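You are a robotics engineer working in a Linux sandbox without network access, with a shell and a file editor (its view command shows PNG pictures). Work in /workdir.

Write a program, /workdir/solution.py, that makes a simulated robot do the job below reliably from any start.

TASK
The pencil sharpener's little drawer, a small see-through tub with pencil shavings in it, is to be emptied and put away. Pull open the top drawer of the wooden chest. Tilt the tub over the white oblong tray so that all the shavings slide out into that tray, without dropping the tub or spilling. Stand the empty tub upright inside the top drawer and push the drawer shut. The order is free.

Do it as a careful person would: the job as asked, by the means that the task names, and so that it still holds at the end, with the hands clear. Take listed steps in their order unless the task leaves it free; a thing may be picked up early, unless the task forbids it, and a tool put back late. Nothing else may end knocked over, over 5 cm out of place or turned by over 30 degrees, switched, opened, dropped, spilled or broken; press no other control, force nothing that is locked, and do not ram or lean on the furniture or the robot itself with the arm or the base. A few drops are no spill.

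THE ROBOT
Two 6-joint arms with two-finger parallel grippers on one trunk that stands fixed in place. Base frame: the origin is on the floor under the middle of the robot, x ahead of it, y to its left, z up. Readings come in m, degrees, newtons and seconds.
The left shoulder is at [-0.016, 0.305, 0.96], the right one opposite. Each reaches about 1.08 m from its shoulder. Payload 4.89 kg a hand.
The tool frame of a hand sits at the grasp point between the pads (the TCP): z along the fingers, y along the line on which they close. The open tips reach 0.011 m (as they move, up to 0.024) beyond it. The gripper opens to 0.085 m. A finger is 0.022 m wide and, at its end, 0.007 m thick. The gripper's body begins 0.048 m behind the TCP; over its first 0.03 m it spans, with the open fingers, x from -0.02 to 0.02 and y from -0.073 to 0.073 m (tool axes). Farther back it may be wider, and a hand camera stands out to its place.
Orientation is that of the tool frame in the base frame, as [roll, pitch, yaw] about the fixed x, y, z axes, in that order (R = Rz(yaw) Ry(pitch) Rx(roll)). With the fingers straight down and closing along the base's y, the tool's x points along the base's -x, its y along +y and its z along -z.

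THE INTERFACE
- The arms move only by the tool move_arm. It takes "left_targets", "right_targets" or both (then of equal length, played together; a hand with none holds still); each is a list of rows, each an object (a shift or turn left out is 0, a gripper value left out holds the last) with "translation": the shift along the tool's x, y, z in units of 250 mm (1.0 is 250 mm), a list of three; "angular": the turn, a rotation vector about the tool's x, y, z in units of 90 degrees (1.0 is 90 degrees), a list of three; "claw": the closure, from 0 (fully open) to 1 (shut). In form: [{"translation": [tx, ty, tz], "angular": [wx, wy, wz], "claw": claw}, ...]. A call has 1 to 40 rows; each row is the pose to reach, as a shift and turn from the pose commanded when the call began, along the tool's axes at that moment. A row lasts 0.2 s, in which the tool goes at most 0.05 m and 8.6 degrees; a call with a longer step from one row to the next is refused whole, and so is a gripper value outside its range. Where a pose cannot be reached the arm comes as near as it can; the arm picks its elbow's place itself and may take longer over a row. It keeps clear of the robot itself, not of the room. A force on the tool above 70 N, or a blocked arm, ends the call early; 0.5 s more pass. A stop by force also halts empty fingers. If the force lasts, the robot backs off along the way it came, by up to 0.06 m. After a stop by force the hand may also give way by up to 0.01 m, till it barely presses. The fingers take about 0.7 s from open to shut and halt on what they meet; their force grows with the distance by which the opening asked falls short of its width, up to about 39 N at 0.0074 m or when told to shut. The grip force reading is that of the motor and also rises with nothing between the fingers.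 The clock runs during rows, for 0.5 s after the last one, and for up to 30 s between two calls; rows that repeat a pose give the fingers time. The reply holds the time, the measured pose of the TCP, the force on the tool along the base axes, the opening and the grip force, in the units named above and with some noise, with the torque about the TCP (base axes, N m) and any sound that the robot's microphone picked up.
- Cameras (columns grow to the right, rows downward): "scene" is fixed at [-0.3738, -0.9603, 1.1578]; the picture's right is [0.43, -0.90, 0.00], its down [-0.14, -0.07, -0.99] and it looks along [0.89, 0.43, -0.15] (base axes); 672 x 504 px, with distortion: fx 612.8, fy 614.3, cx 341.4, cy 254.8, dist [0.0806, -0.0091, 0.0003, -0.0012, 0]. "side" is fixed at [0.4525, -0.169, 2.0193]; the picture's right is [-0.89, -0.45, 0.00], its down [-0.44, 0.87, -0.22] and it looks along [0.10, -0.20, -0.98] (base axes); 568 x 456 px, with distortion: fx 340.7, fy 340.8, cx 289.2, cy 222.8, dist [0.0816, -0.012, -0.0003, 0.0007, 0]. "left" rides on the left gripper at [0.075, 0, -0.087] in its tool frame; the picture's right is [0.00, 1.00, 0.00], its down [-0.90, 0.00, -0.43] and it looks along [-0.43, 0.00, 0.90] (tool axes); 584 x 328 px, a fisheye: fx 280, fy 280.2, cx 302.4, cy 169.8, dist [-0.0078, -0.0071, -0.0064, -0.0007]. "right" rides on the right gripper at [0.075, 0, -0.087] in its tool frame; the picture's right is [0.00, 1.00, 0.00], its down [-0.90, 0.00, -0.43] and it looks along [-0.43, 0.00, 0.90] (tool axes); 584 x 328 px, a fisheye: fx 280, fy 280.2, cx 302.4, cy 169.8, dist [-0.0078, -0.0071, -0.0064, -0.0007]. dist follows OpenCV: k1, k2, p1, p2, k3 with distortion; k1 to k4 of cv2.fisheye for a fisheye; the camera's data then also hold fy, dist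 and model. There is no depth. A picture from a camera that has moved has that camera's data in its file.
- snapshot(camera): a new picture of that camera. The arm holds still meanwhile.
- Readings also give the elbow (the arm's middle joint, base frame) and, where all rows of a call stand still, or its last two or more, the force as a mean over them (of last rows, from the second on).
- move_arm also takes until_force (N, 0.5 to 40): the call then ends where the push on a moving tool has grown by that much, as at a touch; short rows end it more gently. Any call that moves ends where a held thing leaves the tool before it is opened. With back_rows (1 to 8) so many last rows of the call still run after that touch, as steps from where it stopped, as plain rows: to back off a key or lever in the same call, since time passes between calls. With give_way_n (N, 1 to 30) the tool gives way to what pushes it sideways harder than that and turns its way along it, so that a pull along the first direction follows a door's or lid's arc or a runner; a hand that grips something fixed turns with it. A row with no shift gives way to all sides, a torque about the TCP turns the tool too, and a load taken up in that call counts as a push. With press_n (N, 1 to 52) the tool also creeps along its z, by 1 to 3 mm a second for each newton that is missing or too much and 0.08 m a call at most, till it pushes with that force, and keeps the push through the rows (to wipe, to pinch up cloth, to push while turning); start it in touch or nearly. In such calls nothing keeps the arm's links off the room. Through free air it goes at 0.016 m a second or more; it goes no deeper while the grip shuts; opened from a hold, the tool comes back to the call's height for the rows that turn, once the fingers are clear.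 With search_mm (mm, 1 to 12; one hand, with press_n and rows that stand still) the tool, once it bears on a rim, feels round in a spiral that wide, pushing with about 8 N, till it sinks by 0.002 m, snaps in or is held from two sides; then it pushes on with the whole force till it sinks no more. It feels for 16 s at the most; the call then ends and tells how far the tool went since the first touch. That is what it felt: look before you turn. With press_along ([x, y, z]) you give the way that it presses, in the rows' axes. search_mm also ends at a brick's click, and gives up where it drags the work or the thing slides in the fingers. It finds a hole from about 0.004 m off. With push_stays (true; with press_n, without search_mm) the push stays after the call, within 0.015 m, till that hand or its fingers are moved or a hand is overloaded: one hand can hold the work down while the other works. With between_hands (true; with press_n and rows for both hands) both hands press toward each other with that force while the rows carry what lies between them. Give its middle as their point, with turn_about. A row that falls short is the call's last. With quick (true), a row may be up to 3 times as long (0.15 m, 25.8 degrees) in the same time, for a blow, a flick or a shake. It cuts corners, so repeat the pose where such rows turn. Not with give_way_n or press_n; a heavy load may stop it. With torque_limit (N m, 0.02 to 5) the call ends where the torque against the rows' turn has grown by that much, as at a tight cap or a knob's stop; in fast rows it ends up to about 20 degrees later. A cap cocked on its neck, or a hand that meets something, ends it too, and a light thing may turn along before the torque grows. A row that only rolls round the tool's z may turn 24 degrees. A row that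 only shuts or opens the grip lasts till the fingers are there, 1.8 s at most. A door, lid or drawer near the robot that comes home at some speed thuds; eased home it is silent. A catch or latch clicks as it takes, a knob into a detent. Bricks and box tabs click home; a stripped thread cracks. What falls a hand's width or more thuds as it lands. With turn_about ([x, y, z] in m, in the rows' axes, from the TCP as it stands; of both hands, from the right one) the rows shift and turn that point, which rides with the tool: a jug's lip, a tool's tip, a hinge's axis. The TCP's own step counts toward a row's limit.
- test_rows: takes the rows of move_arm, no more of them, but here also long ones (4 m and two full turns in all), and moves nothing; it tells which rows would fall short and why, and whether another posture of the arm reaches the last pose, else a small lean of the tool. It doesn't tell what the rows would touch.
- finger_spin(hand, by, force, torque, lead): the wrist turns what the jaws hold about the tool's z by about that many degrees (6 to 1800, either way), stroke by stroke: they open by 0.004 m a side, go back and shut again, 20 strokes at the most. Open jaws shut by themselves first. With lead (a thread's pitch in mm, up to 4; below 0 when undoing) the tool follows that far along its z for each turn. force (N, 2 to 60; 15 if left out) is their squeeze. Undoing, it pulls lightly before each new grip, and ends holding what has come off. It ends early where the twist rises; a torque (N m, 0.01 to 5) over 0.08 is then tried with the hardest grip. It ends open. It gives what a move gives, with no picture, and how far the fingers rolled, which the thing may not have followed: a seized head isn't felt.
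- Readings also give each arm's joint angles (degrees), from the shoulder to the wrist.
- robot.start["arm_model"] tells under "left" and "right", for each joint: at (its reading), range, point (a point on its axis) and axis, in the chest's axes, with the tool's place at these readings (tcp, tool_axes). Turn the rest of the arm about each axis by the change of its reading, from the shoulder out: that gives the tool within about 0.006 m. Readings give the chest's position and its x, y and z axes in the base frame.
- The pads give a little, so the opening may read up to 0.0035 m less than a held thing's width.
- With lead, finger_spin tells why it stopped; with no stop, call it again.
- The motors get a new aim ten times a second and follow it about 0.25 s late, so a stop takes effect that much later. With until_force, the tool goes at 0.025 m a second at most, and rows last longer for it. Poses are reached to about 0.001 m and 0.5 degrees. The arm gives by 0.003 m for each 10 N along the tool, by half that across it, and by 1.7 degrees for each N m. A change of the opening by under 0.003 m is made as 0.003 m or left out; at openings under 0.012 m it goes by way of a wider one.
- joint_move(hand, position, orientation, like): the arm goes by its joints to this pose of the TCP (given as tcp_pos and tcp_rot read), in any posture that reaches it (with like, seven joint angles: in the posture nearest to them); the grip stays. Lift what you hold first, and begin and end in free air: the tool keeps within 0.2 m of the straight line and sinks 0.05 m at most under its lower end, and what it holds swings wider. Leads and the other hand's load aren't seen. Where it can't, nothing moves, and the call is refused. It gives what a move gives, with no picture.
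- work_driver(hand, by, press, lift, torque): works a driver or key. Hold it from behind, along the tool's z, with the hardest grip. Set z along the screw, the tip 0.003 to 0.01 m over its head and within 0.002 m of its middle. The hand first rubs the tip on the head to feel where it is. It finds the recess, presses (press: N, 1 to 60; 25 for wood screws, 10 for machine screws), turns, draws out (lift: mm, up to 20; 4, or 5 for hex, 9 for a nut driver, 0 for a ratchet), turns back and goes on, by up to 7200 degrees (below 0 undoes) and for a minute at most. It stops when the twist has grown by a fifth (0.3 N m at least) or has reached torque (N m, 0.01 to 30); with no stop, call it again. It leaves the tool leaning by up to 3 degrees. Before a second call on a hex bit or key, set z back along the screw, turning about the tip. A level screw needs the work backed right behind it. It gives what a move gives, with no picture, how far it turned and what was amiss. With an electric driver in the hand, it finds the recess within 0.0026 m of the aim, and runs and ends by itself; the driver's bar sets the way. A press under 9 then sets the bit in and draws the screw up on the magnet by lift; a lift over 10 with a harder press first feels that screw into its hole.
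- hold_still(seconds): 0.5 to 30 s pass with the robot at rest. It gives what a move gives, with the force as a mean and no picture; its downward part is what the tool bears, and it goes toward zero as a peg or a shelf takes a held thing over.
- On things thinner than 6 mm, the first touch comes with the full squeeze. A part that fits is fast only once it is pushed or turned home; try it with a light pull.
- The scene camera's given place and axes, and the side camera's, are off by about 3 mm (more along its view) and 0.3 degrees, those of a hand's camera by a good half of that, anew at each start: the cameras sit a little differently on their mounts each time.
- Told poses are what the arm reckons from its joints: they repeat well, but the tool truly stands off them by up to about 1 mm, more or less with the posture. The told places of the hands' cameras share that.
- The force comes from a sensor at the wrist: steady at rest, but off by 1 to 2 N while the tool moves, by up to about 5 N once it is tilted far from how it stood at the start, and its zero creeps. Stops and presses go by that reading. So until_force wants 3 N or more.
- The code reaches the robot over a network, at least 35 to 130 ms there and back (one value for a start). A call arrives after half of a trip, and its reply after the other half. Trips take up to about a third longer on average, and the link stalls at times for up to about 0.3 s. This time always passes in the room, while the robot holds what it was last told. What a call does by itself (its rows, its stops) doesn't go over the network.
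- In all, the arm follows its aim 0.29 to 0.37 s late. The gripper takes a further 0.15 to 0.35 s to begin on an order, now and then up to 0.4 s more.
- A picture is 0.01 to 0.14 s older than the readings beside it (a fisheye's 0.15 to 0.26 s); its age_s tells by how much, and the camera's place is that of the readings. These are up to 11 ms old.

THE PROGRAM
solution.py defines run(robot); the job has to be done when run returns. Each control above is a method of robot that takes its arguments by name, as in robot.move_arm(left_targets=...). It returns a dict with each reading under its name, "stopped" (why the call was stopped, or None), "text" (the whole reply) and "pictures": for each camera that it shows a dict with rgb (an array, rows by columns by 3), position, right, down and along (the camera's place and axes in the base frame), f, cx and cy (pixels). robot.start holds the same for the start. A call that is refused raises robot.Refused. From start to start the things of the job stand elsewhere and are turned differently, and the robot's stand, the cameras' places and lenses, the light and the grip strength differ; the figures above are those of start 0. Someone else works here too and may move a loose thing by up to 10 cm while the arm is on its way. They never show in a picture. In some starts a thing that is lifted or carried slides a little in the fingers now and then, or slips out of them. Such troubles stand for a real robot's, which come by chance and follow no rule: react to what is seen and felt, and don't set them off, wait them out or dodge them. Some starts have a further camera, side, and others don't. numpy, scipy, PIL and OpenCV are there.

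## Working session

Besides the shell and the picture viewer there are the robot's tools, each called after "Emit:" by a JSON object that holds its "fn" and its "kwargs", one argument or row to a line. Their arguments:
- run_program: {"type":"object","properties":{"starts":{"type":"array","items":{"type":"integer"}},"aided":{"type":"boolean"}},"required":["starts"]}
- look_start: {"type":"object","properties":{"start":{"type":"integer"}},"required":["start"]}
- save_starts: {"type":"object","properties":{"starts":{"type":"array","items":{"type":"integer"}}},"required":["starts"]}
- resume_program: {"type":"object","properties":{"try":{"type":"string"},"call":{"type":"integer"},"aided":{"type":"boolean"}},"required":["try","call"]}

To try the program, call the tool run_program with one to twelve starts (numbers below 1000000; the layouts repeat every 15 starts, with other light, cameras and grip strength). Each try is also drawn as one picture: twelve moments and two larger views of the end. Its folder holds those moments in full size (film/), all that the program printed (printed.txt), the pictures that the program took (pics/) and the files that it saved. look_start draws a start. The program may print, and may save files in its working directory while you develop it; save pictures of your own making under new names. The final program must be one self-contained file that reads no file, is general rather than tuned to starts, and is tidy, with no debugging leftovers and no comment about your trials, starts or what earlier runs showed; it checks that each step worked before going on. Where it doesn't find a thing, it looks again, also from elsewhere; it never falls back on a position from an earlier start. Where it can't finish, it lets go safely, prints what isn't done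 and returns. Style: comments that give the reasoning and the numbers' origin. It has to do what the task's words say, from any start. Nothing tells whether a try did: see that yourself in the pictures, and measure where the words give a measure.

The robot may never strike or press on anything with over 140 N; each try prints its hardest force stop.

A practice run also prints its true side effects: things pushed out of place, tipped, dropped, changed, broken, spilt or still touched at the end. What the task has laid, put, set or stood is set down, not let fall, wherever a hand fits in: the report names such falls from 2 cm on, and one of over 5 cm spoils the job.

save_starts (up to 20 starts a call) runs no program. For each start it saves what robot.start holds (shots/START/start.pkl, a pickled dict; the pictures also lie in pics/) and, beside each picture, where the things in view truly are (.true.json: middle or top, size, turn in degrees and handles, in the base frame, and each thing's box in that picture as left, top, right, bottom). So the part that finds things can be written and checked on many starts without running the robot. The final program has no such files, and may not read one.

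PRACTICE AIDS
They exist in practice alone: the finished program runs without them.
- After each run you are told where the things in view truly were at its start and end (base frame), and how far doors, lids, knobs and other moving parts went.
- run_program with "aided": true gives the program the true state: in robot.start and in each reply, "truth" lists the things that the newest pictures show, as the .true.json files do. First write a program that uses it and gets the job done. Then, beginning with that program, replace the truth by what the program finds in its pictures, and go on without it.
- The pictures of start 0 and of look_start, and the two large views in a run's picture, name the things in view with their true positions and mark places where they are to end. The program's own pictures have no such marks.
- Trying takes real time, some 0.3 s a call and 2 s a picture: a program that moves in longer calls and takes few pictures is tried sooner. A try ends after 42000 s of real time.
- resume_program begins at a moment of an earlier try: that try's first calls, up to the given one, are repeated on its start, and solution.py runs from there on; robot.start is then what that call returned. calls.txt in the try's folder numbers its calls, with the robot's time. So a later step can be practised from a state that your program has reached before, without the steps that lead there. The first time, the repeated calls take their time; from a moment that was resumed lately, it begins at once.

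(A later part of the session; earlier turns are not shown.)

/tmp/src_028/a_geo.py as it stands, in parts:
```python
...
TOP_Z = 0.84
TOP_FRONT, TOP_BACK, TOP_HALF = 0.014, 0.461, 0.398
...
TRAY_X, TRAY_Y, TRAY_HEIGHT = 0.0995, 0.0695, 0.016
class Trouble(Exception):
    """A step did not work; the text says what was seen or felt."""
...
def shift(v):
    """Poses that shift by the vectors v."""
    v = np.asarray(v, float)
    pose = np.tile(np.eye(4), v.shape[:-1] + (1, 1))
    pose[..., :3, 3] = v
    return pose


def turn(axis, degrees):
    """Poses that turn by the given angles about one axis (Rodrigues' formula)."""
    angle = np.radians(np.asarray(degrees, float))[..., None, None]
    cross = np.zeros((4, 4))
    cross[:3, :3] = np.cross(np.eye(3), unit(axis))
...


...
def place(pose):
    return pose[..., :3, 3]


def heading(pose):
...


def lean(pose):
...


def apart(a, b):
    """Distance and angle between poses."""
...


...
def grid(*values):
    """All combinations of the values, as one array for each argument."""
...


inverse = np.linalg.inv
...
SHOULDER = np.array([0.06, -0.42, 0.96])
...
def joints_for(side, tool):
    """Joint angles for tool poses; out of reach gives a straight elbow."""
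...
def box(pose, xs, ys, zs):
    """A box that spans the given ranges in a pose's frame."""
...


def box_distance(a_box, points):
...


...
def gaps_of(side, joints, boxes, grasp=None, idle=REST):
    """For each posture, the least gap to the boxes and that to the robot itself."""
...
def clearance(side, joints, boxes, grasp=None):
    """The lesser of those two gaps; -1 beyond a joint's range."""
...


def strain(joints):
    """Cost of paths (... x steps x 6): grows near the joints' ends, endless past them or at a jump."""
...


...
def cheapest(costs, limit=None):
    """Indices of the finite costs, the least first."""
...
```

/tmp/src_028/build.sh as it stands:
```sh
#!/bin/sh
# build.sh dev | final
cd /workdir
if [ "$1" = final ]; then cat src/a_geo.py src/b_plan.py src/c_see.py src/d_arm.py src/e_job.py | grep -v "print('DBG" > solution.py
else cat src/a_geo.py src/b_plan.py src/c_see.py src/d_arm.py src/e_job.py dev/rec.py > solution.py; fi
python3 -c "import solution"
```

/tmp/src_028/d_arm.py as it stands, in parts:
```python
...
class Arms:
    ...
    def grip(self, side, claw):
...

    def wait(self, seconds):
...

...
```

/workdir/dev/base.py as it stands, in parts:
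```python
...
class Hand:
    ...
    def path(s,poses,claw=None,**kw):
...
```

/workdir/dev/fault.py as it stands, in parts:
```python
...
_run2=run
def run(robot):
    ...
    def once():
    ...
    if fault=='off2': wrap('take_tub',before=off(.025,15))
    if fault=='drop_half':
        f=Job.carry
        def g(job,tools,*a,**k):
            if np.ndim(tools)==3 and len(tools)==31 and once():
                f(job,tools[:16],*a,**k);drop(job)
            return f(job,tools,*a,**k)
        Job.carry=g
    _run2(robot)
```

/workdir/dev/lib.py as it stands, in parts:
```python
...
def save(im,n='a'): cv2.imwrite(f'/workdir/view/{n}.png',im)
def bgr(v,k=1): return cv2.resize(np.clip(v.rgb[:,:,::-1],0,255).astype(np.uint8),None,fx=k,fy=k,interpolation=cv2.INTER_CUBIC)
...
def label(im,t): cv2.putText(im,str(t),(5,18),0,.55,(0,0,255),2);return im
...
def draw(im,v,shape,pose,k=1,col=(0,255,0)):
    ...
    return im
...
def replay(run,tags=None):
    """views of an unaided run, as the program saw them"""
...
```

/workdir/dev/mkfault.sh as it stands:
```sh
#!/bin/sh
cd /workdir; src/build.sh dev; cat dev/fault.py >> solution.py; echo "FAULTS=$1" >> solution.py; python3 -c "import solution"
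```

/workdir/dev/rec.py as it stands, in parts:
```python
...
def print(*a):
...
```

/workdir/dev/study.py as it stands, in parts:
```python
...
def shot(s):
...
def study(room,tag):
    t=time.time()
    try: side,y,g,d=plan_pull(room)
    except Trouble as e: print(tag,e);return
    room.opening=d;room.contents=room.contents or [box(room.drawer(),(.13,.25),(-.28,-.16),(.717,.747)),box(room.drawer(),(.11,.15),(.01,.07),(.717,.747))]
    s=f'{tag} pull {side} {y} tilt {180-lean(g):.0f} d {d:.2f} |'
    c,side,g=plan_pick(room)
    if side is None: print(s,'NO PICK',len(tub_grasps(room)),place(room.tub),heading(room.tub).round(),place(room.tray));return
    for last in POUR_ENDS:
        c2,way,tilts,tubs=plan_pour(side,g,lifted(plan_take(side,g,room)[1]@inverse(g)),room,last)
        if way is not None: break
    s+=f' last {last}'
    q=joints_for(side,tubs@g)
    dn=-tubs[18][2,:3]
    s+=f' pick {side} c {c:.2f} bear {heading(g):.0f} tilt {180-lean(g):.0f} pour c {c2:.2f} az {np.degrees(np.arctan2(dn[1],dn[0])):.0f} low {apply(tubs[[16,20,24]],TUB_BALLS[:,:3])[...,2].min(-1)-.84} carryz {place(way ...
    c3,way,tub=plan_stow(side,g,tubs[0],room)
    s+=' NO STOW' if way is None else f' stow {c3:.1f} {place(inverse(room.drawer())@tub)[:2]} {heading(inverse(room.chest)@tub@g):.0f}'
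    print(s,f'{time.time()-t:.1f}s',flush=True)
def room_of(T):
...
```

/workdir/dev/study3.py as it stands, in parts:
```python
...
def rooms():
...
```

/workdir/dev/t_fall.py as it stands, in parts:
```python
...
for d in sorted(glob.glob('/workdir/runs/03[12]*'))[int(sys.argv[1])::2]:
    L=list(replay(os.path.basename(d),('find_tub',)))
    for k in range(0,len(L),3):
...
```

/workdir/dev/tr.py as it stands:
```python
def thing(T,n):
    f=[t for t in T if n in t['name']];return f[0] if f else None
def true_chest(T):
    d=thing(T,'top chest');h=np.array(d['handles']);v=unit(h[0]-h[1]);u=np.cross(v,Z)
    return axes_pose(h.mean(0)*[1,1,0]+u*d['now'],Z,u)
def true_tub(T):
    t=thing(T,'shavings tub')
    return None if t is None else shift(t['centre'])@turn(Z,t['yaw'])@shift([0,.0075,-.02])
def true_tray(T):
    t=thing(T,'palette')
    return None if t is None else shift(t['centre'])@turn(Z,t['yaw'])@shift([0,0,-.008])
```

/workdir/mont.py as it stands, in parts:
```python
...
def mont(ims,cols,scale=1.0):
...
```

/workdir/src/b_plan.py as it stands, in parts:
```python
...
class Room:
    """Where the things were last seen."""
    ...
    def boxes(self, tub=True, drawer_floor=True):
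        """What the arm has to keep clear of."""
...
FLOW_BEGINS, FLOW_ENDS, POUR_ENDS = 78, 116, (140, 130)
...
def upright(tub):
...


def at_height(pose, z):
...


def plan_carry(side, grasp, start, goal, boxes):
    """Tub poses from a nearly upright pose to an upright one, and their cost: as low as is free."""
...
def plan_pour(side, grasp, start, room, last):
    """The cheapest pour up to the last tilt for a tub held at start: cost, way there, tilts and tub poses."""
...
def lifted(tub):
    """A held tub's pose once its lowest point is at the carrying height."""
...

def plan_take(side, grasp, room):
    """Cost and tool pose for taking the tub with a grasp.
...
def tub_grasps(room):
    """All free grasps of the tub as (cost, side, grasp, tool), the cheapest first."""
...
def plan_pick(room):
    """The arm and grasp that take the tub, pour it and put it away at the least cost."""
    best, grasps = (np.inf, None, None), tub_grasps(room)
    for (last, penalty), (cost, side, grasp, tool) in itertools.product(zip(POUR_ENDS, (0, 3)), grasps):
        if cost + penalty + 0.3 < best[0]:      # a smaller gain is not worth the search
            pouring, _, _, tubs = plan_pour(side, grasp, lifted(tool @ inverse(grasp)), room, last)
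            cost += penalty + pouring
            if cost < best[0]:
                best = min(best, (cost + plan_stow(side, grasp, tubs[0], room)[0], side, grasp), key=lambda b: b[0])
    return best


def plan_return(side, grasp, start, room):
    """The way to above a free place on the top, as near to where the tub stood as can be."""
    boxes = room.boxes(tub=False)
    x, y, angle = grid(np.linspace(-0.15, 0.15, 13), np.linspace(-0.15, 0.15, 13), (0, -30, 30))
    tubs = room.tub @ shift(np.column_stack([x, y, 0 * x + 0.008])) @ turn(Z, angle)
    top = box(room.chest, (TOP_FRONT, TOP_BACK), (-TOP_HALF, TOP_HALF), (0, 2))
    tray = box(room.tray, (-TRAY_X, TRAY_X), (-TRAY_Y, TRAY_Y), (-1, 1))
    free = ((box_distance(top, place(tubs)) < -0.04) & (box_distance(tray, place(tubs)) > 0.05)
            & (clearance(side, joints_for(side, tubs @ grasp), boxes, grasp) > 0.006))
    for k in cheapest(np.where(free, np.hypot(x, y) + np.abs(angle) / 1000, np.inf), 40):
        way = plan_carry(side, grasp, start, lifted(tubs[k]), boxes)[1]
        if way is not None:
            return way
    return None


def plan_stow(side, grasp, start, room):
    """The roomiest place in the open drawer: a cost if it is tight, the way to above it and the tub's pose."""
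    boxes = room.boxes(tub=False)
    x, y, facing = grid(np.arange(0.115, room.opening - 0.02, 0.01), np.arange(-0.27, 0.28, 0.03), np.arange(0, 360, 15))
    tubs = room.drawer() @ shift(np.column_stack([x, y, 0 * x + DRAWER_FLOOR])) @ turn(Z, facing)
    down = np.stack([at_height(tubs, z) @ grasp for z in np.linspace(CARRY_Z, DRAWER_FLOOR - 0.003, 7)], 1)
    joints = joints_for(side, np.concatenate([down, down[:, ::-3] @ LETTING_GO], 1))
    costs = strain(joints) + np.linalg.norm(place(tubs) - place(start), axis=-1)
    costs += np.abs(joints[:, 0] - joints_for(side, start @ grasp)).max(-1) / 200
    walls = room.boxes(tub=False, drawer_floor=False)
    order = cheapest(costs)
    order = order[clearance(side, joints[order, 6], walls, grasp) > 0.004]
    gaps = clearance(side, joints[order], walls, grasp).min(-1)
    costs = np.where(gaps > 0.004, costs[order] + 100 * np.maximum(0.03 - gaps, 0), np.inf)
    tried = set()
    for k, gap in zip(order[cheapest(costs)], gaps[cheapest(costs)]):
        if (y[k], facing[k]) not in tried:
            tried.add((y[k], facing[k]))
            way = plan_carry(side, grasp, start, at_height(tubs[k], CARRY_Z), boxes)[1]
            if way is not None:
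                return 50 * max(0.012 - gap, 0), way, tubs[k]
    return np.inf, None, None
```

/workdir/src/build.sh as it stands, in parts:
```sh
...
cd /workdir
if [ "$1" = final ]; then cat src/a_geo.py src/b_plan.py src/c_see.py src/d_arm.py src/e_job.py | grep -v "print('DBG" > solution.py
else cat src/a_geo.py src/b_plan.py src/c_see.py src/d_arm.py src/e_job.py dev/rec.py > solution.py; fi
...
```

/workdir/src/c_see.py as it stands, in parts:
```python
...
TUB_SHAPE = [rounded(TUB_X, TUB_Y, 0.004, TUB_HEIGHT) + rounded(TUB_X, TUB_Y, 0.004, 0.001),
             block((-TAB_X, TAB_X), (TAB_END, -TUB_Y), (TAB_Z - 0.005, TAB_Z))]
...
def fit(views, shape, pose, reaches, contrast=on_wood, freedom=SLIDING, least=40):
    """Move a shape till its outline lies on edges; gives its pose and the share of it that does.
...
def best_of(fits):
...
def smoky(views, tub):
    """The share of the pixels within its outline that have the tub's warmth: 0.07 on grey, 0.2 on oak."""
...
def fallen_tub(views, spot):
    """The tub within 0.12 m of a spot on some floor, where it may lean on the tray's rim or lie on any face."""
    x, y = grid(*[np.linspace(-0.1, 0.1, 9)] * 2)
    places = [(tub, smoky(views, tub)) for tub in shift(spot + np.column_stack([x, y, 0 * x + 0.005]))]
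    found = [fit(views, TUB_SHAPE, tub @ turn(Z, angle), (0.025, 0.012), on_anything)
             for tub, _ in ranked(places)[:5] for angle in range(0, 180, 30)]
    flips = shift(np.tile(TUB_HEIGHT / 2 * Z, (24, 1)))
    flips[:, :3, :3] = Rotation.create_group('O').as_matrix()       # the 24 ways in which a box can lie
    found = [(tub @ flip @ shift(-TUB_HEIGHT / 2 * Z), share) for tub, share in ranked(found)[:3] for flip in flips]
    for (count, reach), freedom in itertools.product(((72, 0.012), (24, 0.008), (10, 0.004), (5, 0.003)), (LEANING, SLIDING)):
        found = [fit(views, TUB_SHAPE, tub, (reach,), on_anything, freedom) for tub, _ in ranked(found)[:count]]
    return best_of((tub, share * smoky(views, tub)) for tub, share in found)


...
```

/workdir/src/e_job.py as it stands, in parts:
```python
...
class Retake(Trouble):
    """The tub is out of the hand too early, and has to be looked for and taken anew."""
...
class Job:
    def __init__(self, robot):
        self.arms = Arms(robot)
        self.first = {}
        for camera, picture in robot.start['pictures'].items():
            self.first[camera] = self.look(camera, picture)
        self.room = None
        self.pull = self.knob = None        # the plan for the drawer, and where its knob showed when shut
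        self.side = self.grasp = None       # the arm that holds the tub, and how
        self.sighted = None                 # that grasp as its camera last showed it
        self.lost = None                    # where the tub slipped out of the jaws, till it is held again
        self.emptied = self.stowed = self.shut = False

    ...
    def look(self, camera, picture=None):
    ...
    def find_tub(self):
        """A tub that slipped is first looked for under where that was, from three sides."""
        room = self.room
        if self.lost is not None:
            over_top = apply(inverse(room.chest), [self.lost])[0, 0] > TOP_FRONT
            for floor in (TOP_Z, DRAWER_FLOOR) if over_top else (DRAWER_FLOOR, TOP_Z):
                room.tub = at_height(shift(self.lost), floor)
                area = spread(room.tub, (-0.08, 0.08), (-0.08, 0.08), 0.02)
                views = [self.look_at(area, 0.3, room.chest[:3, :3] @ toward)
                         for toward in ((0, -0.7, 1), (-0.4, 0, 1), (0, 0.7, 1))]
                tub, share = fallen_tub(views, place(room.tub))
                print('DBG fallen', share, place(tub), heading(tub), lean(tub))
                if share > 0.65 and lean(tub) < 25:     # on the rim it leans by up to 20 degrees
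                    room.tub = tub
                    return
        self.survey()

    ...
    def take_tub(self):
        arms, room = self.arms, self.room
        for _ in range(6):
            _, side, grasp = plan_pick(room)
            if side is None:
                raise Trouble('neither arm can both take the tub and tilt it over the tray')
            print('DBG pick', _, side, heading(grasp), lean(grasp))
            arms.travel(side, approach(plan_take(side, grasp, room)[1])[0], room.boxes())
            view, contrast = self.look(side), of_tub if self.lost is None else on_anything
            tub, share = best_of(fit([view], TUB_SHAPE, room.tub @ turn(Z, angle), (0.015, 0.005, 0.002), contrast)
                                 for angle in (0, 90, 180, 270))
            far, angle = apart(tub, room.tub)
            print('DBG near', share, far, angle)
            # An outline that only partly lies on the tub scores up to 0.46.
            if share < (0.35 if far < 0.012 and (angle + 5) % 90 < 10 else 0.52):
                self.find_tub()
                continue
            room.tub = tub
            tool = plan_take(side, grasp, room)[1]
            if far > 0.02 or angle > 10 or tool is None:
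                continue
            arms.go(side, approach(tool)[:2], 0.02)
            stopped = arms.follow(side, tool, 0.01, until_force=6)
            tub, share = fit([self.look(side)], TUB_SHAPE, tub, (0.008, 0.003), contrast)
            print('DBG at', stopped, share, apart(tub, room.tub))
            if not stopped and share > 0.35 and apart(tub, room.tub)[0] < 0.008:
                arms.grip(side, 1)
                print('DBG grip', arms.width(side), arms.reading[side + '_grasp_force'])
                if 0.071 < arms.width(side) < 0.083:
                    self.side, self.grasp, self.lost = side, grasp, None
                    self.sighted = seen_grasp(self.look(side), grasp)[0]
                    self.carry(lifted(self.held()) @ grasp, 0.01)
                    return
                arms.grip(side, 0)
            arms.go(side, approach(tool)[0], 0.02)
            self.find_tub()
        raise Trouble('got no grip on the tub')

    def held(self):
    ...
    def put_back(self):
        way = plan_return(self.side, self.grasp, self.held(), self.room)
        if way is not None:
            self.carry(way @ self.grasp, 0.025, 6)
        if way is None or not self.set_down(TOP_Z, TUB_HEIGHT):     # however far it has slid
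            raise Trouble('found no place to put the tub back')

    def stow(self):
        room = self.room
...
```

```bash
cd /workdir; python3 - <<'E'
def sub(p,a,b):
    s=open(p).read();assert s.count(a)==1,(a,s.count(a));open(p,'w').write(s.replace(a,b))
C,J,B='src/c_see.py','src/e_job.py','src/b_plan.py'
sub(C,'''    return best_of((tub, share * smoky(views, tub)) for tub, share in found)''',
'''    # Only its tab tells upright from upside down, so the likelier of the two gets a bonus.
    return best_of((tub, share * smoky(views, tub) + 0.005 * tub[2, 2]) for tub, share in found)''')
sub(J,'''                if share > 0.65 and lean(tub) < 25:     # on the rim it leans by up to 20 degrees
''','''                if share > 0.57:        # the tub gets 0.62 and more, the heap of shavings up to 0.5
''')
sub(J,'''            view, contrast = self.look(side), of_tub if self.lost is None else on_anything
            tub, share = best_of(fit([view], TUB_SHAPE, room.tub @ turn(Z, angle), (0.015, 0.005, 0.002), contrast)
''','''            # A fallen tub may be on any ground and any face.
            x, y, up = (inverse(upright(room.tub)) @ room.tub)[:3, :3]
            manner = of_tub if self.lost is None else on_anything, ((x, y), (up,))
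            view = self.look(side)
            tub, share = best_of(fit([view], TUB_SHAPE, room.tub @ turn(up, angle), (0.015, 0.005, 0.002), *manner)
''')
sub(J,'(0.008, 0.003), contrast)','(0.008, 0.003), *manner)')
sub('dev/fault.py',"    _run2(robot)","""    if fault[:5]=='drop@':
        f2=Job.carry
        def g2(job,tools,*a,**k):
            if a==(0.01,2.5) and once():
                f2(job,tools[:(int(fault[5:])-60)//5],*a,**k);job.arms.grip(job.side,0);job.arms.wait(0.5);job.lost,job.grasp=place(job.held()),None;raise Retake('test')
            return f2(job,tools,*a,**k)
        Job.carry=g2
    _run2(robot)""")
E
dev/mkfault.sh "{0:'drop@140',1:'drop@100',2:'drop@120',4:'drop@90',5:'drop@110',6:'drop@140',8:'drop@80',11:'drop@120',13:'drop@100',14:'drop@90'}"
```

```text
(no output)
```

Emit:
{"fn": "run_program", "kwargs": {
  "starts": [45,46,47,49,50,51,53,56,58,59],
  "aided": true
}}

```text
start 45: the program ran to its end; ended at 125 s after 47 calls; force stops 0; side effects: shavings tub was dropped, not set down; picture: runs/033_start45/film.png
truly, at the start (base frame, m): top chest drawer middle [0.724, -0.582, 0.734], slid to 0.0 (shut 0.0, open 0.343); shavings tub middle [0.523, -0.851, 0.86], turned 163.0 degrees; palette tray middle [0.815, -0.707, 0.848], turned -67.0 degrees
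truly, at the end (base frame, m): top chest drawer middle [0.554, -0.413, 0.734], slid to 0.2394 (shut 0.0, open 0.343); shavings tub middle [0.892, -0.79, 0.875], turned -135.0 degrees; palette tray middle [0.815, -0.707, 0.848], turned -67.0 degrees; top chest drawer inside top [0.595, -0.454, 0.717], turned -135.0 degrees
truly, parts that move: top chest drawer slides from 0 (shut) to 343 (open) mm: 0 at the start, 0 to 239.4 on the way, 239.4 at the end; second chest drawer slides from 0 (shut) to 343 (open) mm: 0 at the start, 0 to 0 on the way, 0 at the end; third chest drawer slides from 0 (shut) to 343 (open) mm: -0 at the start, -0 to -0 on the way, -0 at the end; pencil tin lid turns from 0 (shut) to 104 (open) degrees: 104 at the start, 104 to 104 on the way, 104 at the end
FAULT drop@140
Taking the tub anew: test
Stopped: neither arm can both take the tub and tilt it over the tray
Not done: emptying the tub into the tray; standing it upright in the top drawer; pushing the drawer shut

start 46: the program ran to its end; ended at 308 s after 119 calls; force stops 0; side effects: none; picture: runs/033_start46/film.png
truly, at the start (base frame, m): top chest drawer middle [0.923, 0.1, 0.734], slid to 0.0 (shut 0.0, open 0.343); shavings tub middle [0.849, -0.213, 0.86], turned 56.0 degrees; palette tray middle [0.86, 0.0, 0.848], turned 76.0 degrees
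truly, at the end (base frame, m): top chest drawer middle [0.923, 0.1, 0.734], slid to -0.0 (shut 0.0, open 0.343); shavings tub middle [0.958, 0.003, 0.737], turned -45.0 degrees; palette tray middle [0.859, 0.0, 0.848], turned 76.0 degrees
truly, parts that move: top chest drawer slides from 0 (shut) to 343 (open) mm: 0 at the start, 0 to 299.3 on the way, -0 at the end; second chest drawer slides from 0 (shut) to 343 (open) mm: 0 at the start, 0 to 0 on the way, 0 at the end; third chest drawer slides from 0 (shut) to 343 (open) mm: -0 at the start, -0 to -0 on the way, -0 at the end
FAULT drop@100
Taking the tub anew: test
Taking the tub anew: with this grip it does not go into the drawer
The tub is emptied and stands in the shut drawer.

start 47: the program ran to its end; ended at 233 s after 87 calls; force stops 0; side effects: none; picture: runs/033_start47/film.png
truly, at the start (base frame, m): top chest drawer middle [0.923, 0.15, 0.734], slid to 0.0 (shut 0.0, open 0.343); shavings tub middle [1.051, -0.149, 0.86], turned 28.0 degrees; palette tray middle [0.882, 0.118, 0.848], turned 110.0 degrees
truly, at the end (base frame, m): top chest drawer middle [0.923, 0.15, 0.734], slid to -0.0 (shut 0.0, open 0.343); shavings tub middle [0.989, 0.364, 0.737], turned 165.0 degrees; palette tray middle [0.882, 0.118, 0.848], turned 110.0 degrees
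truly, parts that move: top chest drawer slides from 0 (shut) to 343 (open) mm: 0 at the start, 0 to 301 on the way, -0 at the end; second chest drawer slides from 0 (shut) to 343 (open) mm: 0 at the start, 0 to 0 on the way, 0 at the end; third chest drawer slides from 0 (shut) to 343 (open) mm: -0 at the start, -0 to -0 on the way, -0 at the end
FAULT drop@120
Taking the tub anew: test
The tub is emptied and stands in the shut drawer.

start 49: the program ran to its end; ended at 130 s after 50 calls; force stops 0; side effects: none; picture: runs/033_start49/film.png
truly, at the start (base frame, m): top chest drawer middle [0.873, 0.15, 0.734], slid to 0.0 (shut 0.0, open 0.343); shavings tub middle [0.951, -0.183, 0.86], turned -153.0 degrees; palette tray middle [1.044, 0.045, 0.848], turned 84.0 degrees
truly, at the end (base frame, m): top chest drawer middle [0.577, 0.15, 0.734], slid to 0.2961 (shut 0.0, open 0.343); shavings tub middle [1.052, -0.081, 0.87], turned -95.0 degrees; palette tray middle [1.045, 0.045, 0.848], turned 85.0 degrees; top chest drawer inside top [0.635, 0.15, 0.717], turned -90.0 degrees
truly, parts that move: top chest drawer slides from 0 (shut) to 343 (open) mm: 0 at the start, 0 to 296.1 on the way, 296.1 at the end; second chest drawer slides from 0 (shut) to 343 (open) mm: 0 at the start, 0 to 0 on the way, 0 at the end; third chest drawer slides from 0 (shut) to 343 (open) mm: -0 at the start, -0 to -0 on the way, -0 at the end; pencil tin lid turns from 0 (shut) to 104 (open) degrees: 104 at the start, 104 to 104 on the way, 104 at the end
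FAULT drop@90
Taking the tub anew: test
Stopped: neither arm can both take the tub and tilt it over the tray
Not done: emptying the tub into the tray; standing it upright in the top drawer; pushing the drawer shut

start 50: the program ran to its end; ended at 173 s after 74 calls; force stops 0; side effects: shavings tub was dropped, not set down; picture: runs/033_start50/film.png
truly, at the start (base frame, m): top chest drawer middle [0.923, 0.1, 0.734], slid to 0.0 (shut 0.0, open 0.343); shavings tub middle [0.82, -0.239, 0.86], turned -156.0 degrees; palette tray middle [0.96, 0.015, 0.848], turned 15.0 degrees
truly, at the end (base frame, m): top chest drawer middle [0.624, 0.1, 0.734], slid to 0.2988 (shut 0.0, open 0.343); shavings tub middle [0.628, 0.233, 0.737], turned -11.0 degrees; palette tray middle [0.96, 0.015, 0.848], turned 15.0 degrees; top chest drawer inside top [0.682, 0.1, 0.717], turned -90.0 degrees
truly, parts that move: top chest drawer slides from 0 (shut) to 343 (open) mm: 0 at the start, 0 to 298.8 on the way, 298.8 at the end; second chest drawer slides from 0 (shut) to 343 (open) mm: 0 at the start, 0 to 0 on the way, 0 at the end; third chest drawer slides from 0 (shut) to 343 (open) mm: -0 at the start, -0 to -0 on the way, -0 at the end; pencil tin lid turns from 0 (shut) to 104 (open) degrees: 104 at the start, 104 to 104 on the way, 104 at the end
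FAULT drop@110
Taking the tub anew: test
Stopped: found no tray, or no upright tub, on the chest
Not done: emptying the tub into the tray; standing it upright in the top drawer; pushing the drawer shut

start 51: the program ran to its end; ended at 233 s after 89 calls; force stops 0; side effects: none; picture: runs/033_start51/film.png
truly, at the start (base frame, m): top chest drawer middle [0.873, 0.1, 0.734], slid to 0.0 (shut 0.0, open 0.343); shavings tub middle [0.894, -0.104, 0.86], turned -121.0 degrees; palette tray middle [0.893, 0.075, 0.848], turned -158.0 degrees
truly, at the end (base frame, m): top chest drawer middle [0.873, 0.1, 0.734], slid to 0.0 (shut 0.0, open 0.343); shavings tub middle [0.937, 0.378, 0.737], turned 165.0 degrees; palette tray middle [0.893, 0.075, 0.848], turned -158.0 degrees
truly, parts that move: top chest drawer slides from 0 (shut) to 343 (open) mm: 0 at the start, 0 to 297.8 on the way, 0 at the end; second chest drawer slides from 0 (shut) to 343 (open) mm: 0 at the start, 0 to 0 on the way, 0 at the end; third chest drawer slides from 0 (shut) to 343 (open) mm: -0 at the start, -0 to -0 on the way, -0 at the end
FAULT drop@140
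Taking the tub anew: test
The tub is emptied and stands in the shut drawer.

start 53: the program ran to its end; ended at 233 s after 88 calls; force stops 0; side effects: none; picture: runs/033_start53/film.png
truly, at the start (base frame, m): top chest drawer middle [0.923, 0.15, 0.734], slid to 0.0 (shut 0.0, open 0.343); shavings tub middle [0.796, -0.074, 0.86], turned 179.0 degrees; palette tray middle [0.932, -0.048, 0.848], turned -85.0 degrees
truly, at the end (base frame, m): top chest drawer middle [0.923, 0.15, 0.734], slid to 0.0 (shut 0.0, open 0.343); shavings tub middle [0.883, 0.401, 0.737], turned -165.0 degrees; palette tray middle [0.935, -0.046, 0.848], turned -85.0 degrees
truly, parts that move: top chest drawer slides from 0 (shut) to 343 (open) mm: 0 at the start, 0 to 295.6 on the way, 0 at the end; second chest drawer slides from 0 (shut) to 343 (open) mm: 0 at the start, 0 to 0 on the way, 0 at the end; third chest drawer slides from 0 (shut) to 343 (open) mm: -0 at the start, -0 to -0 on the way, -0 at the end
FAULT drop@80
Taking the tub anew: test
The tub is emptied and stands in the shut drawer.

start 56: the program ran to its end; ended at 129 s after 50 calls; force stops 0; side effects: shavings tub tipped; picture: runs/033_start56/film.png
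truly, at the start (base frame, m): top chest drawer middle [0.973, 0.1, 0.734], slid to 0.0 (shut 0.0, open 0.343); shavings tub middle [0.899, -0.249, 0.86], turned 130.0 degrees; palette tray middle [0.958, 0.036, 0.848], turned 55.0 degrees
truly, at the end (base frame, m): top chest drawer middle [0.676, 0.1, 0.734], slid to 0.2975 (shut 0.0, open 0.343); shavings tub middle [0.948, 0.056, 0.87], turned -84.0 degrees; palette tray middle [0.958, 0.036, 0.848], turned 55.0 degrees; top chest drawer inside top [0.733, 0.1, 0.717], turned -90.0 degrees
truly, parts that move: top chest drawer slides from 0 (shut) to 343 (open) mm: 0 at the start, 0 to 297.5 on the way, 297.5 at the end; second chest drawer slides from 0 (shut) to 343 (open) mm: 0 at the start, 0 to 0 on the way, 0 at the end; third chest drawer slides from 0 (shut) to 343 (open) mm: -0 at the start, -0 to -0 on the way, -0 at the end; pencil tin lid turns from 0 (shut) to 104 (open) degrees: 104 at the start, 104 to 104 on the way, 104 at the end
FAULT drop@120
Taking the tub anew: test
Stopped: neither arm can both take the tub and tilt it over the tray
Not done: emptying the tub into the tray; standing it upright in the top drawer; pushing the drawer shut

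start 58: the program ran to its end; ended at 126 s after 50 calls; force stops 0; side effects: none; picture: runs/033_start58/film.png
truly, at the start (base frame, m): top chest drawer middle [0.823, 0.1, 0.734], slid to 0.0 (shut 0.0, open 0.343); shavings tub middle [0.801, -0.136, 0.86], turned 176.0 degrees; palette tray middle [0.949, 0.045, 0.848], turned -37.0 degrees
truly, at the end (base frame, m): top chest drawer middle [0.533, 0.1, 0.734], slid to 0.2902 (shut 0.0, open 0.343); shavings tub middle [1.026, 0.062, 0.876], turned -100.0 degrees; palette tray middle [0.949, 0.045, 0.848], turned -37.0 degrees; top chest drawer inside top [0.591, 0.1, 0.717], turned -90.0 degrees
truly, parts that move: top chest drawer slides from 0 (shut) to 343 (open) mm: 0 at the start, 0 to 290.2 on the way, 290.2 at the end; second chest drawer slides from 0 (shut) to 343 (open) mm: 0 at the start, 0 to 0 on the way, 0 at the end; third chest drawer slides from 0 (shut) to 343 (open) mm: -0 at the start, -0 to -0 on the way, -0 at the end
FAULT drop@100
Taking the tub anew: test
Stopped: neither arm can both take the tub and tilt it over the tray
Not done: emptying the tub into the tray; standing it upright in the top drawer; pushing the drawer shut

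start 59: the program ran to its end; ended at 243 s after 95 calls; force stops 0; side effects: spilled 4 ml or g; something was spilt; picture: runs/033_start59/film.png
truly, at the start (base frame, m): top chest drawer middle [0.15, -0.973, 0.734], slid to 0.0 (shut 0.0, open 0.343); shavings tub middle [0.057, -0.866, 0.86], turned 101.0 degrees; palette tray middle [0.154, -1.128, 0.848], turned 86.0 degrees
truly, at the end (base frame, m): top chest drawer middle [0.15, -0.973, 0.734], slid to 0.0 (shut 0.0, open 0.343); shavings tub middle [0.334, -0.958, 0.737], turned 135.0 degrees; palette tray middle [0.155, -1.129, 0.848], turned 86.0 degrees
truly, parts that move: top chest drawer slides from 0 (shut) to 343 (open) mm: 0 at the start, 0 to 216.9 on the way, 0 at the end; second chest drawer slides from 0 (shut) to 343 (open) mm: 0 at the start, 0 to 0 on the way, 0 at the end; third chest drawer slides from 0 (shut) to 343 (open) mm: -0 at the start, -0 to -0 on the way, -0 at the end
FAULT drop@90
Taking the tub anew: test
The tub is emptied and stands in the shut drawer.
```

```bash
cd /workdir; for s in 45 46 47 49 50 51 53 56 58 59; do echo "== $s $(grep 'fallen' runs/033_start$s/out.txt | cut -c1-70 | tr '\n' ';') $(grep -h 'leant' runs/033_start$s/out.txt | head -1 | cut -c1-100)"; done; grep -A14 fallen runs/033_start46/out.txt | cut -c1-80; python3 - <<'E'
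import sys;sys.path.insert(0,'dev')
from lib import *
ims=[]
for s in (45,46,49,56,58,59):
    L=[l for l in replay(f'033_start{s}') if l[0]=='find_tub'][:3]
    tub,sh=fallen_tub([l[2] for l in L],place(L[0][3]['room'].tub))
    room=L[0][3]['room'];room.tub=tub;pickle.dump(vars(room),open(f'/tmp/room{s}.pkl','wb'))
    print(s,tub[2,:3],[(round(c,1),sd,round(heading(g)),round(180-lean(g))) for c,sd,g,_ in tub_grasps(room)])
    for t,c,v,r in L[:2]: ims.append(label(draw(bgr(v),v,TUB_SHAPE,tub),f"{s}"))
save(mont(ims,4,.68))
E
```

```text
== 45 108 fallen 0.881 (0.894 -0.788 0.853) -135.302 20.954; 
== 46 124 fallen 0.847 (0.909 0.112 0.848) 164.461 17.729; 
== 47 118 fallen 0.845 (0.991 0.108 0.848) 110.853 15.633; 
== 49 118 fallen 0.816 (1.061 -0.075 0.848) -96.477 11.385; 
== 50 112 fallen 0.117 (0.903 0.122 0.866) 100.218 89.395;134 fallen 0.026 (0.998 -0.052 0.768) -84.040 102.163; 
== 51 119 fallen 0.877 (0.991 0.143 0.850) 112.422 20.912; 
== 53 114 fallen 0.746 (0.987 -0.082 0.852) -171.116 16.565; 
== 56 118 fallen 0.804 (0.944 0.053 0.890) -83.885 171.040; 
== 58 114 fallen 0.858 (1.035 0.063 0.857) -99.240 3.065; 
== 59 104 fallen 0.409 (0.315 -0.960 0.877) 108.906 91.837;119 fallen 0.176 (0.184 -0.986 0.729) 36.726 85.238; 
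124 fallen 0.847 (0.909 0.112 0.848) 164.461 17.729
124 pick 3.326 right -90.000 118.000
148 near 0.943 0.0018 1.478
153 at None 0.777 (0.0045 3.942)
156 grip 0.077 25.100
158 held 0.859 0.0018 -3.760 0.077
158 pour 1.387 140.000
166 held 0.840 0.0005 -0.862 0.077
166 tray 0.904 (0.0020 0.281)
171 aimed 0.937
171 held 0.798 0.0067 -18.598 0.077
174 held 0.843 0.0019 3.465 0.077
174 pour 0.067 140.000
179 held 0.841 0.0022 -3.521 0.077
179 tray 0.925 (0.0023 0.0000)
45 [-0.159 -0.32   0.934] [(0.2, 'right', 90, 62)]
46 [0.031 0.303 0.953] [(1.8, 'right', -90, 62), (2.0, 'right', -90, 54)]
49 [-0.197 -0.015  0.98 ] [(0.2, 'right', 90, 54), (0.8, 'right', 90, 46)]
56 [-0.109  0.112 -0.988] []
58 [-0.053 -0.     0.999] [(3.3, 'left', 90, 38)]
59 [-0.094 -0.995 -0.032] []
```

View /workdir/view/a.png

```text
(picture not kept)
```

```bash
cd /workdir; cat > /tmp/w.py <<'E'
import sys;sys.path.insert(0,'/workdir/dev')
from lib import *
for s in (45,49,58):
    r=pickle.load(open(f'/tmp/room{s}.pkl','rb'));room=Room(r['chest']);vars(room).update(r)
    for c,sd,g,tool in tub_grasps(room):
        st=lifted(tool@inverse(g));q=joints_for(sd,st@g)
        print(s,sd,q.round(),'gap',gaps_of(sd,q,room.boxes(tub=False),g),'pour',[plan_pour(sd,g,st,room,l)[0] for l in POUR_ENDS],'stow',plan_stow(sd,g,st,room)[0],'ret',plan_return(sd,g,st,room) is not None)
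E
python3 /tmp/w.py; cat dev/study3.py
```

```text
45 right [ -32.   51.   70.  165.   93. -164.] gap (np.float64(-0.019723429481010912), np.float64(0.06149910276032061)) pour [np.float64(0.9224520567769318), np.float64(0.8651315942201661)] stow inf ret True
49 right [  14.   78.   23.  154.  100. -159.] gap (np.float64(0.040011346299977386), np.float64(0.054674818468744335)) pour [inf, inf] stow inf ret True
49 right [  13.   79.   16.  141.   96. -158.] gap (np.float64(0.040011346299977685), np.float64(0.05400381484667069)) pour [inf, inf] stow 0.226833553034427 ret True
58 left [  14.   77.   17.  131.   95. -173.] gap (np.float64(0.027311104529152745), np.float64(0.05297949727765258)) pour [inf, inf] stow 0 ret True
import sys;sys.path.insert(0,'/workdir/dev')
from study import *
def rooms():
    R={}
    for pat,m in(('024*',.016),('025*',0)):
        for f in sorted(glob.glob('/workdir/runs/'+pat)):
            r=[r['room'] for t,c,p,r in pickle.load(open(f+'/log.pkl','rb')) if r['room'] and r['room']['tub'] is not None][0]
            r['clutter']=[(b[0],b[1]+[m,m,.003*(m>0)]) for b in r['clutter']];R[int(f.split('start')[1])%15]=r
    return R
def corners(room,k): return apply(room.tray,np.column_stack(grid(np.linspace(-.1,.1,9),np.linspace(-.07,.07,7),[.01]))) if k=='tray' else apply(room.tub,TUB_BALLS[:,:3])
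def moved(r,k,a,d=.1):
    room=Room(r['chest']);vars(room).update(r)
    setattr(room,k,shift(d*(room.chest@turn(Z,a))[:3,0])@r[k])
    top=box(room.chest,(TOP_FRONT,TOP_BACK),(-TOP_HALF,TOP_HALF),(0,2));P=corners(room,k)
    if box_distance(top,P).max()>.012 or min(box_distance(b,P*[1,1,0]+[0,0,.87]).min() for b in room.clutter)<-.012: return
    if box_distance(box(room.tray,(-.1,.1),(-.07,.07),(-1,1)),corners(room,'tub')).min()<.01: return
    return room
if __name__=='__main__':
    import os
    if not os.path.exists('/tmp/rooms.pkl'): pickle.dump(rooms(),open('/tmp/rooms.pkl','wb'))
    R=pickle.load(open('/tmp/rooms.pkl','rb'))
    for l in list(range(15))[int(sys.argv[1])::2]:
        for k in('tray','tub'):
            for a in range(0,360,45):
                room=moved(R[l],k,a)
                if room: study(room,f'{l} {k} {a}')
```

```bash
cd /workdir; python3 - <<'E'
def sub(p,a,b):
    s=open(p).read();assert s.count(a)==1,(a,s.count(a));open(p,'w').write(s.replace(a,b))
def between(p,a,b,new):
    s=open(p).read();i=s.index(a);j=s.index(b,i);open(p,'w').write(s[:i]+new+s[j:])
C,J,B='src/c_see.py','src/e_job.py','src/b_plan.py'
between(B,'def plan_return','def plan_stow','''def plan_return(side, grasp, start, room):
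    """The way to above a place on the top where the tub is easily taken again: roomy, and near the robot."""
    boxes = room.boxes(tub=False)
    x, y, angle = grid(np.linspace(TOP_FRONT + 0.07, TOP_BACK - 0.07, 11),
                       np.linspace(0.06 - TOP_HALF, TOP_HALF - 0.06, 23), np.arange(0, 360, 30))
    tubs = room.chest @ shift(np.column_stack([x, y, 0 * x + TOP_Z + 0.008])) @ turn(Z, angle)
    things = room.clutter + [box(room.tray, (-TRAY_X, TRAY_X), (-TRAY_Y, TRAY_Y), (0, TRAY_HEIGHT))]
    gaps = np.min([box_distance(thing, place(tubs)) for thing in things], 0)
    joints = joints_for(side, tubs @ grasp)
    costs = (strain(joints[:, None]) + apart(tubs, start)[1] / 300
             + 5 * np.linalg.norm(place(tubs)[:, :2], axis=-1) - 20 * np.minimum(gaps, 0.1))
    free = (gaps > 0.05) & (clearance(side, joints, boxes, grasp) > 0.006)
    for k in cheapest(np.where(free, costs, np.inf), 300):
        way = plan_carry(side, grasp, start, lifted(tubs[k]), boxes)[1]
        if way is not None:
            return way
    return None


''')
sub(B,'''    """The arm and grasp that take the tub, pour it and put it away at the least cost."""
    best, grasps = (np.inf, None, None), tub_grasps(room)
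''','''    """The arm and grasp that take the tub, pour it and put it away at the least cost.

    Where none does all that, the cost is endless, and the grasp is one that at least takes it.
    """
    grasps = tub_grasps(room)
    if not grasps:
        raise Trouble('neither hand gets round the tub as it lies')
    best = (np.inf, *grasps[0][1:3])
''')
sub(J,'''            _, side, grasp = plan_pick(room)
            if side is None:
                raise Trouble('neither arm can both take the tub and tilt it over the tray')
            print('DBG pick', _,''','''            cost, side, grasp = plan_pick(room)
            if not np.isfinite(cost) and self.returned:     # till then, standing it elsewhere may help
                raise Trouble('no grip lets an arm tilt the tub over the tray and stand it in the drawer')
            print('DBG pick', cost,''')
sub(J,'''        self.emptied = self.stowed''','''        self.returned = False               # whether the tub stands where the hand put it back
        self.emptied = self.stowed''')
sub(J,'''            raise Trouble('found no place to put the tub back')
''','''            raise Trouble('found no place to put the tub back')
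        self.returned = True
''')
sub(J,'''                    self.side, self.grasp, self.lost = side, grasp, None
''','''                    self.side, self.grasp, self.lost, self.returned = side, grasp, None, False
''')
sub('dev/study.py','''    c,side,g=plan_pick(room)
    if side is None:''','''    try: c,side,g=plan_pick(room)
    except Trouble: print(s,'NO GRASP',place(room.tub));return
    if not np.isfinite(c):
        way=plan_return(side,g,lifted(plan_take(side,g,room)[1]@inverse(g)),room)
        if way is None: print(s,'NO RETURN');return
        room.tub=at_height(way[-1],TOP_Z);s+=f' REGRASP {place(room.tub)}';c,side,g=plan_pick(room)
    if not np.isfinite(c):''')
E
src/build.sh dev; cat > /tmp/w.py <<'E'
import sys;sys.path.insert(0,'/workdir/dev')
from study import *
for s in (45,49,58):
    r=pickle.load(open(f'/tmp/room{s}.pkl','rb'));room=Room(r['chest']);vars(room).update(r);study(room,s)
E
python3 /tmp/w.py | cut -c1-250; (timeout 540 python3 dev/study3.py 0 > /tmp/s0.txt & timeout 540 python3 dev/study3.py 1 > /tmp/s1.txt; wait); cat /tmp/s0.txt /tmp/s1.txt | wc -l;  cat /tmp/s0.txt /tmp/s1.txt | grep "NO \|REGR\|last 130" | cut -c1-170
```

```text
45 pull right 0.201 tilt 50 d 0.24 | REGRASP [ 0.64  -0.542  0.84 ] last 140 pick right c 0.34 bear -90 tilt 54 pour c 0.34 az -45 low [0.033 0.035 0.083] carryz 0.045 j3 58 stow 0.0 [0.165 0.15 ] -75 11.2s
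49 pull left -0.201 tilt 40 d 0.30 | REGRASP [ 0.785 -0.004  0.84 ] last 140 pick right c 6.76 bear 180 tilt 54 pour c 5.76 az -120 low [0.04  0.063 0.127] carryz 0.045 j3 20 stow 0.0 [0.155 0.24 ] 105 8.7s
58 pull left -0.201 tilt 32 d 0.29 | REGRASP [0.736 0.008 0.84 ] last 140 pick right c 1.22 bear 90 tilt 46 pour c 0.94 az 45 low [0.033 0.035 0.107] carryz 0.045 j3 30 stow 0.1 [ 0.215 -0.06 ] -30 12.0s
118
2 tub 0 pull left -0.201 tilt 40 d 0.30 | NO GRASP [ 1.148 -0.141  0.84 ]
2 tub 45 pull left -0.201 tilt 40 d 0.30 | NO GRASP [ 1.119 -0.071  0.84 ]
2 tub 315 pull left -0.201 tilt 40 d 0.30 | NO GRASP [ 1.119 -0.212  0.84 ]
10 tub 0 pull left -0.201 tilt 40 d 0.30 | NO GRASP [ 1.113 -0.126  0.84 ]
10 tub 45 pull left -0.201 tilt 40 d 0.30 | NO GRASP [ 1.084 -0.055  0.84 ]
3 tub 0 pull left -0.201 tilt 40 d 0.30 | NO GRASP [ 1.142 -0.093  0.84 ]
3 tub 45 pull left -0.201 tilt 40 d 0.30 | NO GRASP [ 1.112 -0.022  0.84 ]
3 tub 90 pull left -0.201 tilt 40 d 0.30 | REGRASP [0.835 0.011 0.84 ] last 140 pick right c 0.65 bear -90 tilt 46 pour c 0.45 az -135 low [0.033 0.035 0.107] carryz 0.04
3 tub 315 pull left -0.201 tilt 40 d 0.30 | NO GRASP [ 1.112 -0.164  0.84 ]
11 tray 0 pull left -0.201 tilt 40 d 0.30 | REGRASP [ 0.883 -0.095  0.84 ] NO PICK 11 [ 0.883 -0.095  0.84 ] 120.0 [1.057 0.036 0.84 ]
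```

```bash
cd /workdir; tail -5 dev/study.py; python3 - <<'E'
import sys;sys.path.insert(0,'/workdir/dev')
from study import *
R=pickle.load(open('/tmp/rooms.pkl','rb'))
for s in range(15):
    r=room_of(shot(s)['truth']);c=inverse(r.chest);b=R[s]['clutter'][0];p=c@inverse(b[0])
    print(s,place(r.chest)[:2],round(heading(r.chest)),'tub',place(c@r.tub)[:2],round(heading(c@r.tub)),'d %.2f'%np.linalg.norm((place(r.tub)-SHOULDER)[:2]),'tray',place(c@r.tray)[:2],round(heading(c@r.tray)),'d %.2f'%np.linalg.norm((place(r.tray)-SHOULDER)[:2]),'apart %.2f'%apart(r.tub,r.tray)[0],'letter',place(p)[:2],round(heading(p))%90,b[1][:2],len(R[s]['clutter']))
E
```

```text
if __name__=='__main__':
    if len(sys.argv)==1:
        for s in range(15): study(room_of(shot(s)['truth']),s)
    else:
        for s in range(int(sys.argv[1]),int(sys.argv[2])): study(random_room(s),s)
0 [ 0.601 -0.46 ] -45 tub [ 0.225 -0.339] -152 d 0.64 tray [ 0.326 -0.024] -22 d 0.81 apart 0.33 letter [0.282 0.262] 0 [0.158 0.201] 1
1 [0.75 0.1 ] 0 tub [ 0.093 -0.309] 56 d 0.81 tray [ 0.11 -0.1 ] 76 d 0.90 apart 0.21 letter [0.259 0.233] 89 [0.173 0.223] 1
2 [0.75 0.15] 0 tub [ 0.297 -0.291] 28 d 1.03 tray [ 0.132 -0.032] 110 d 0.98 apart 0.31 letter [0.263 0.274] 0 [0.143 0.218] 1
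3 [0.75 0.1 ] 0 tub [ 0.291 -0.196] 104 d 1.03 tray [ 0.122 -0.301] -13 d 0.84 apart 0.20 letter [0.256 0.207] 0 [0.181 0.224] 3
4 [0.7  0.15] 0 tub [ 0.254 -0.34 ] -153 d 0.92 tray [ 0.344 -0.105] 84 d 1.09 apart 0.25 letter [0.261 0.167] 0 [0.171 0.219] 1
5 [0.75 0.1 ] 0 tub [ 0.073 -0.346] -156 d 0.78 tray [ 0.21  -0.085] 15 d 1.00 apart 0.29 letter [0.297 0.253] 0 [0.158 0.183] 1
6 [0.7 0.1] 0 tub [ 0.2   -0.208] -121 d 0.90 tray [ 0.193 -0.025] -158 d 0.97 apart 0.18 letter [0.26 0.29] 0 [0.221 0.126] 1
7 [0.65 0.1 ] 0 tub [ 0.377 -0.345] 13 d 0.98 tray [ 0.25  -0.057] 50 d 0.96 apart 0.31 letter [0.29 0.26] 0 [0.186 0.156] 1
8 [0.75 0.15] 0 tub [ 0.046 -0.231] 179 d 0.81 tray [ 0.182 -0.198] -85 d 0.95 apart 0.14 letter [0.199 0.263] 0 [0.206 0.157] 1
9 [ 0.601 -0.46 ] -45 tub [ 0.212 -0.248] 11 d 0.63 tray [ 0.334 -0.032] 44 d 0.81 apart 0.25 letter [0.211 0.259] 0 [0.156 0.213] 1
10 [0.75 0.15] 0 tub [ 0.263 -0.276] 18 d 1.00 tray [ 0.174 -0.086] -171 d 0.99 apart 0.21 letter [0.263 0.277] 0 [0.131 0.218] 1
11 [0.8 0.1] 0 tub [ 0.093 -0.354] 130 d 0.85 tray [ 0.158 -0.064] 55 d 1.01 apart 0.30 letter [0.206 0.255] 0 [0.213 0.15 ] 1
12 [0.65 0.1 ] 0 tub [ 0.133 -0.165] 61 d 0.81 tray [ 0.322 -0.247] 104 d 0.95 apart 0.21 letter [0.255 0.246] 0 [0.171 0.222] 1
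13 [0.65 0.1 ] 0 tub [ 0.15  -0.243] 176 d 0.79 tray [ 0.299 -0.055] -37 d 1.00 apart 0.24 letter [0.298 0.265] 0 [0.183 0.155] 1
14 [ 0.15 -0.8 ] -90 tub [ 0.067 -0.1  ] -169 d 0.45 tray [0.328 0.004] 176 d 0.71 apart 0.28 letter [0.29  0.258] 0 [0.158 0.189] 1
```

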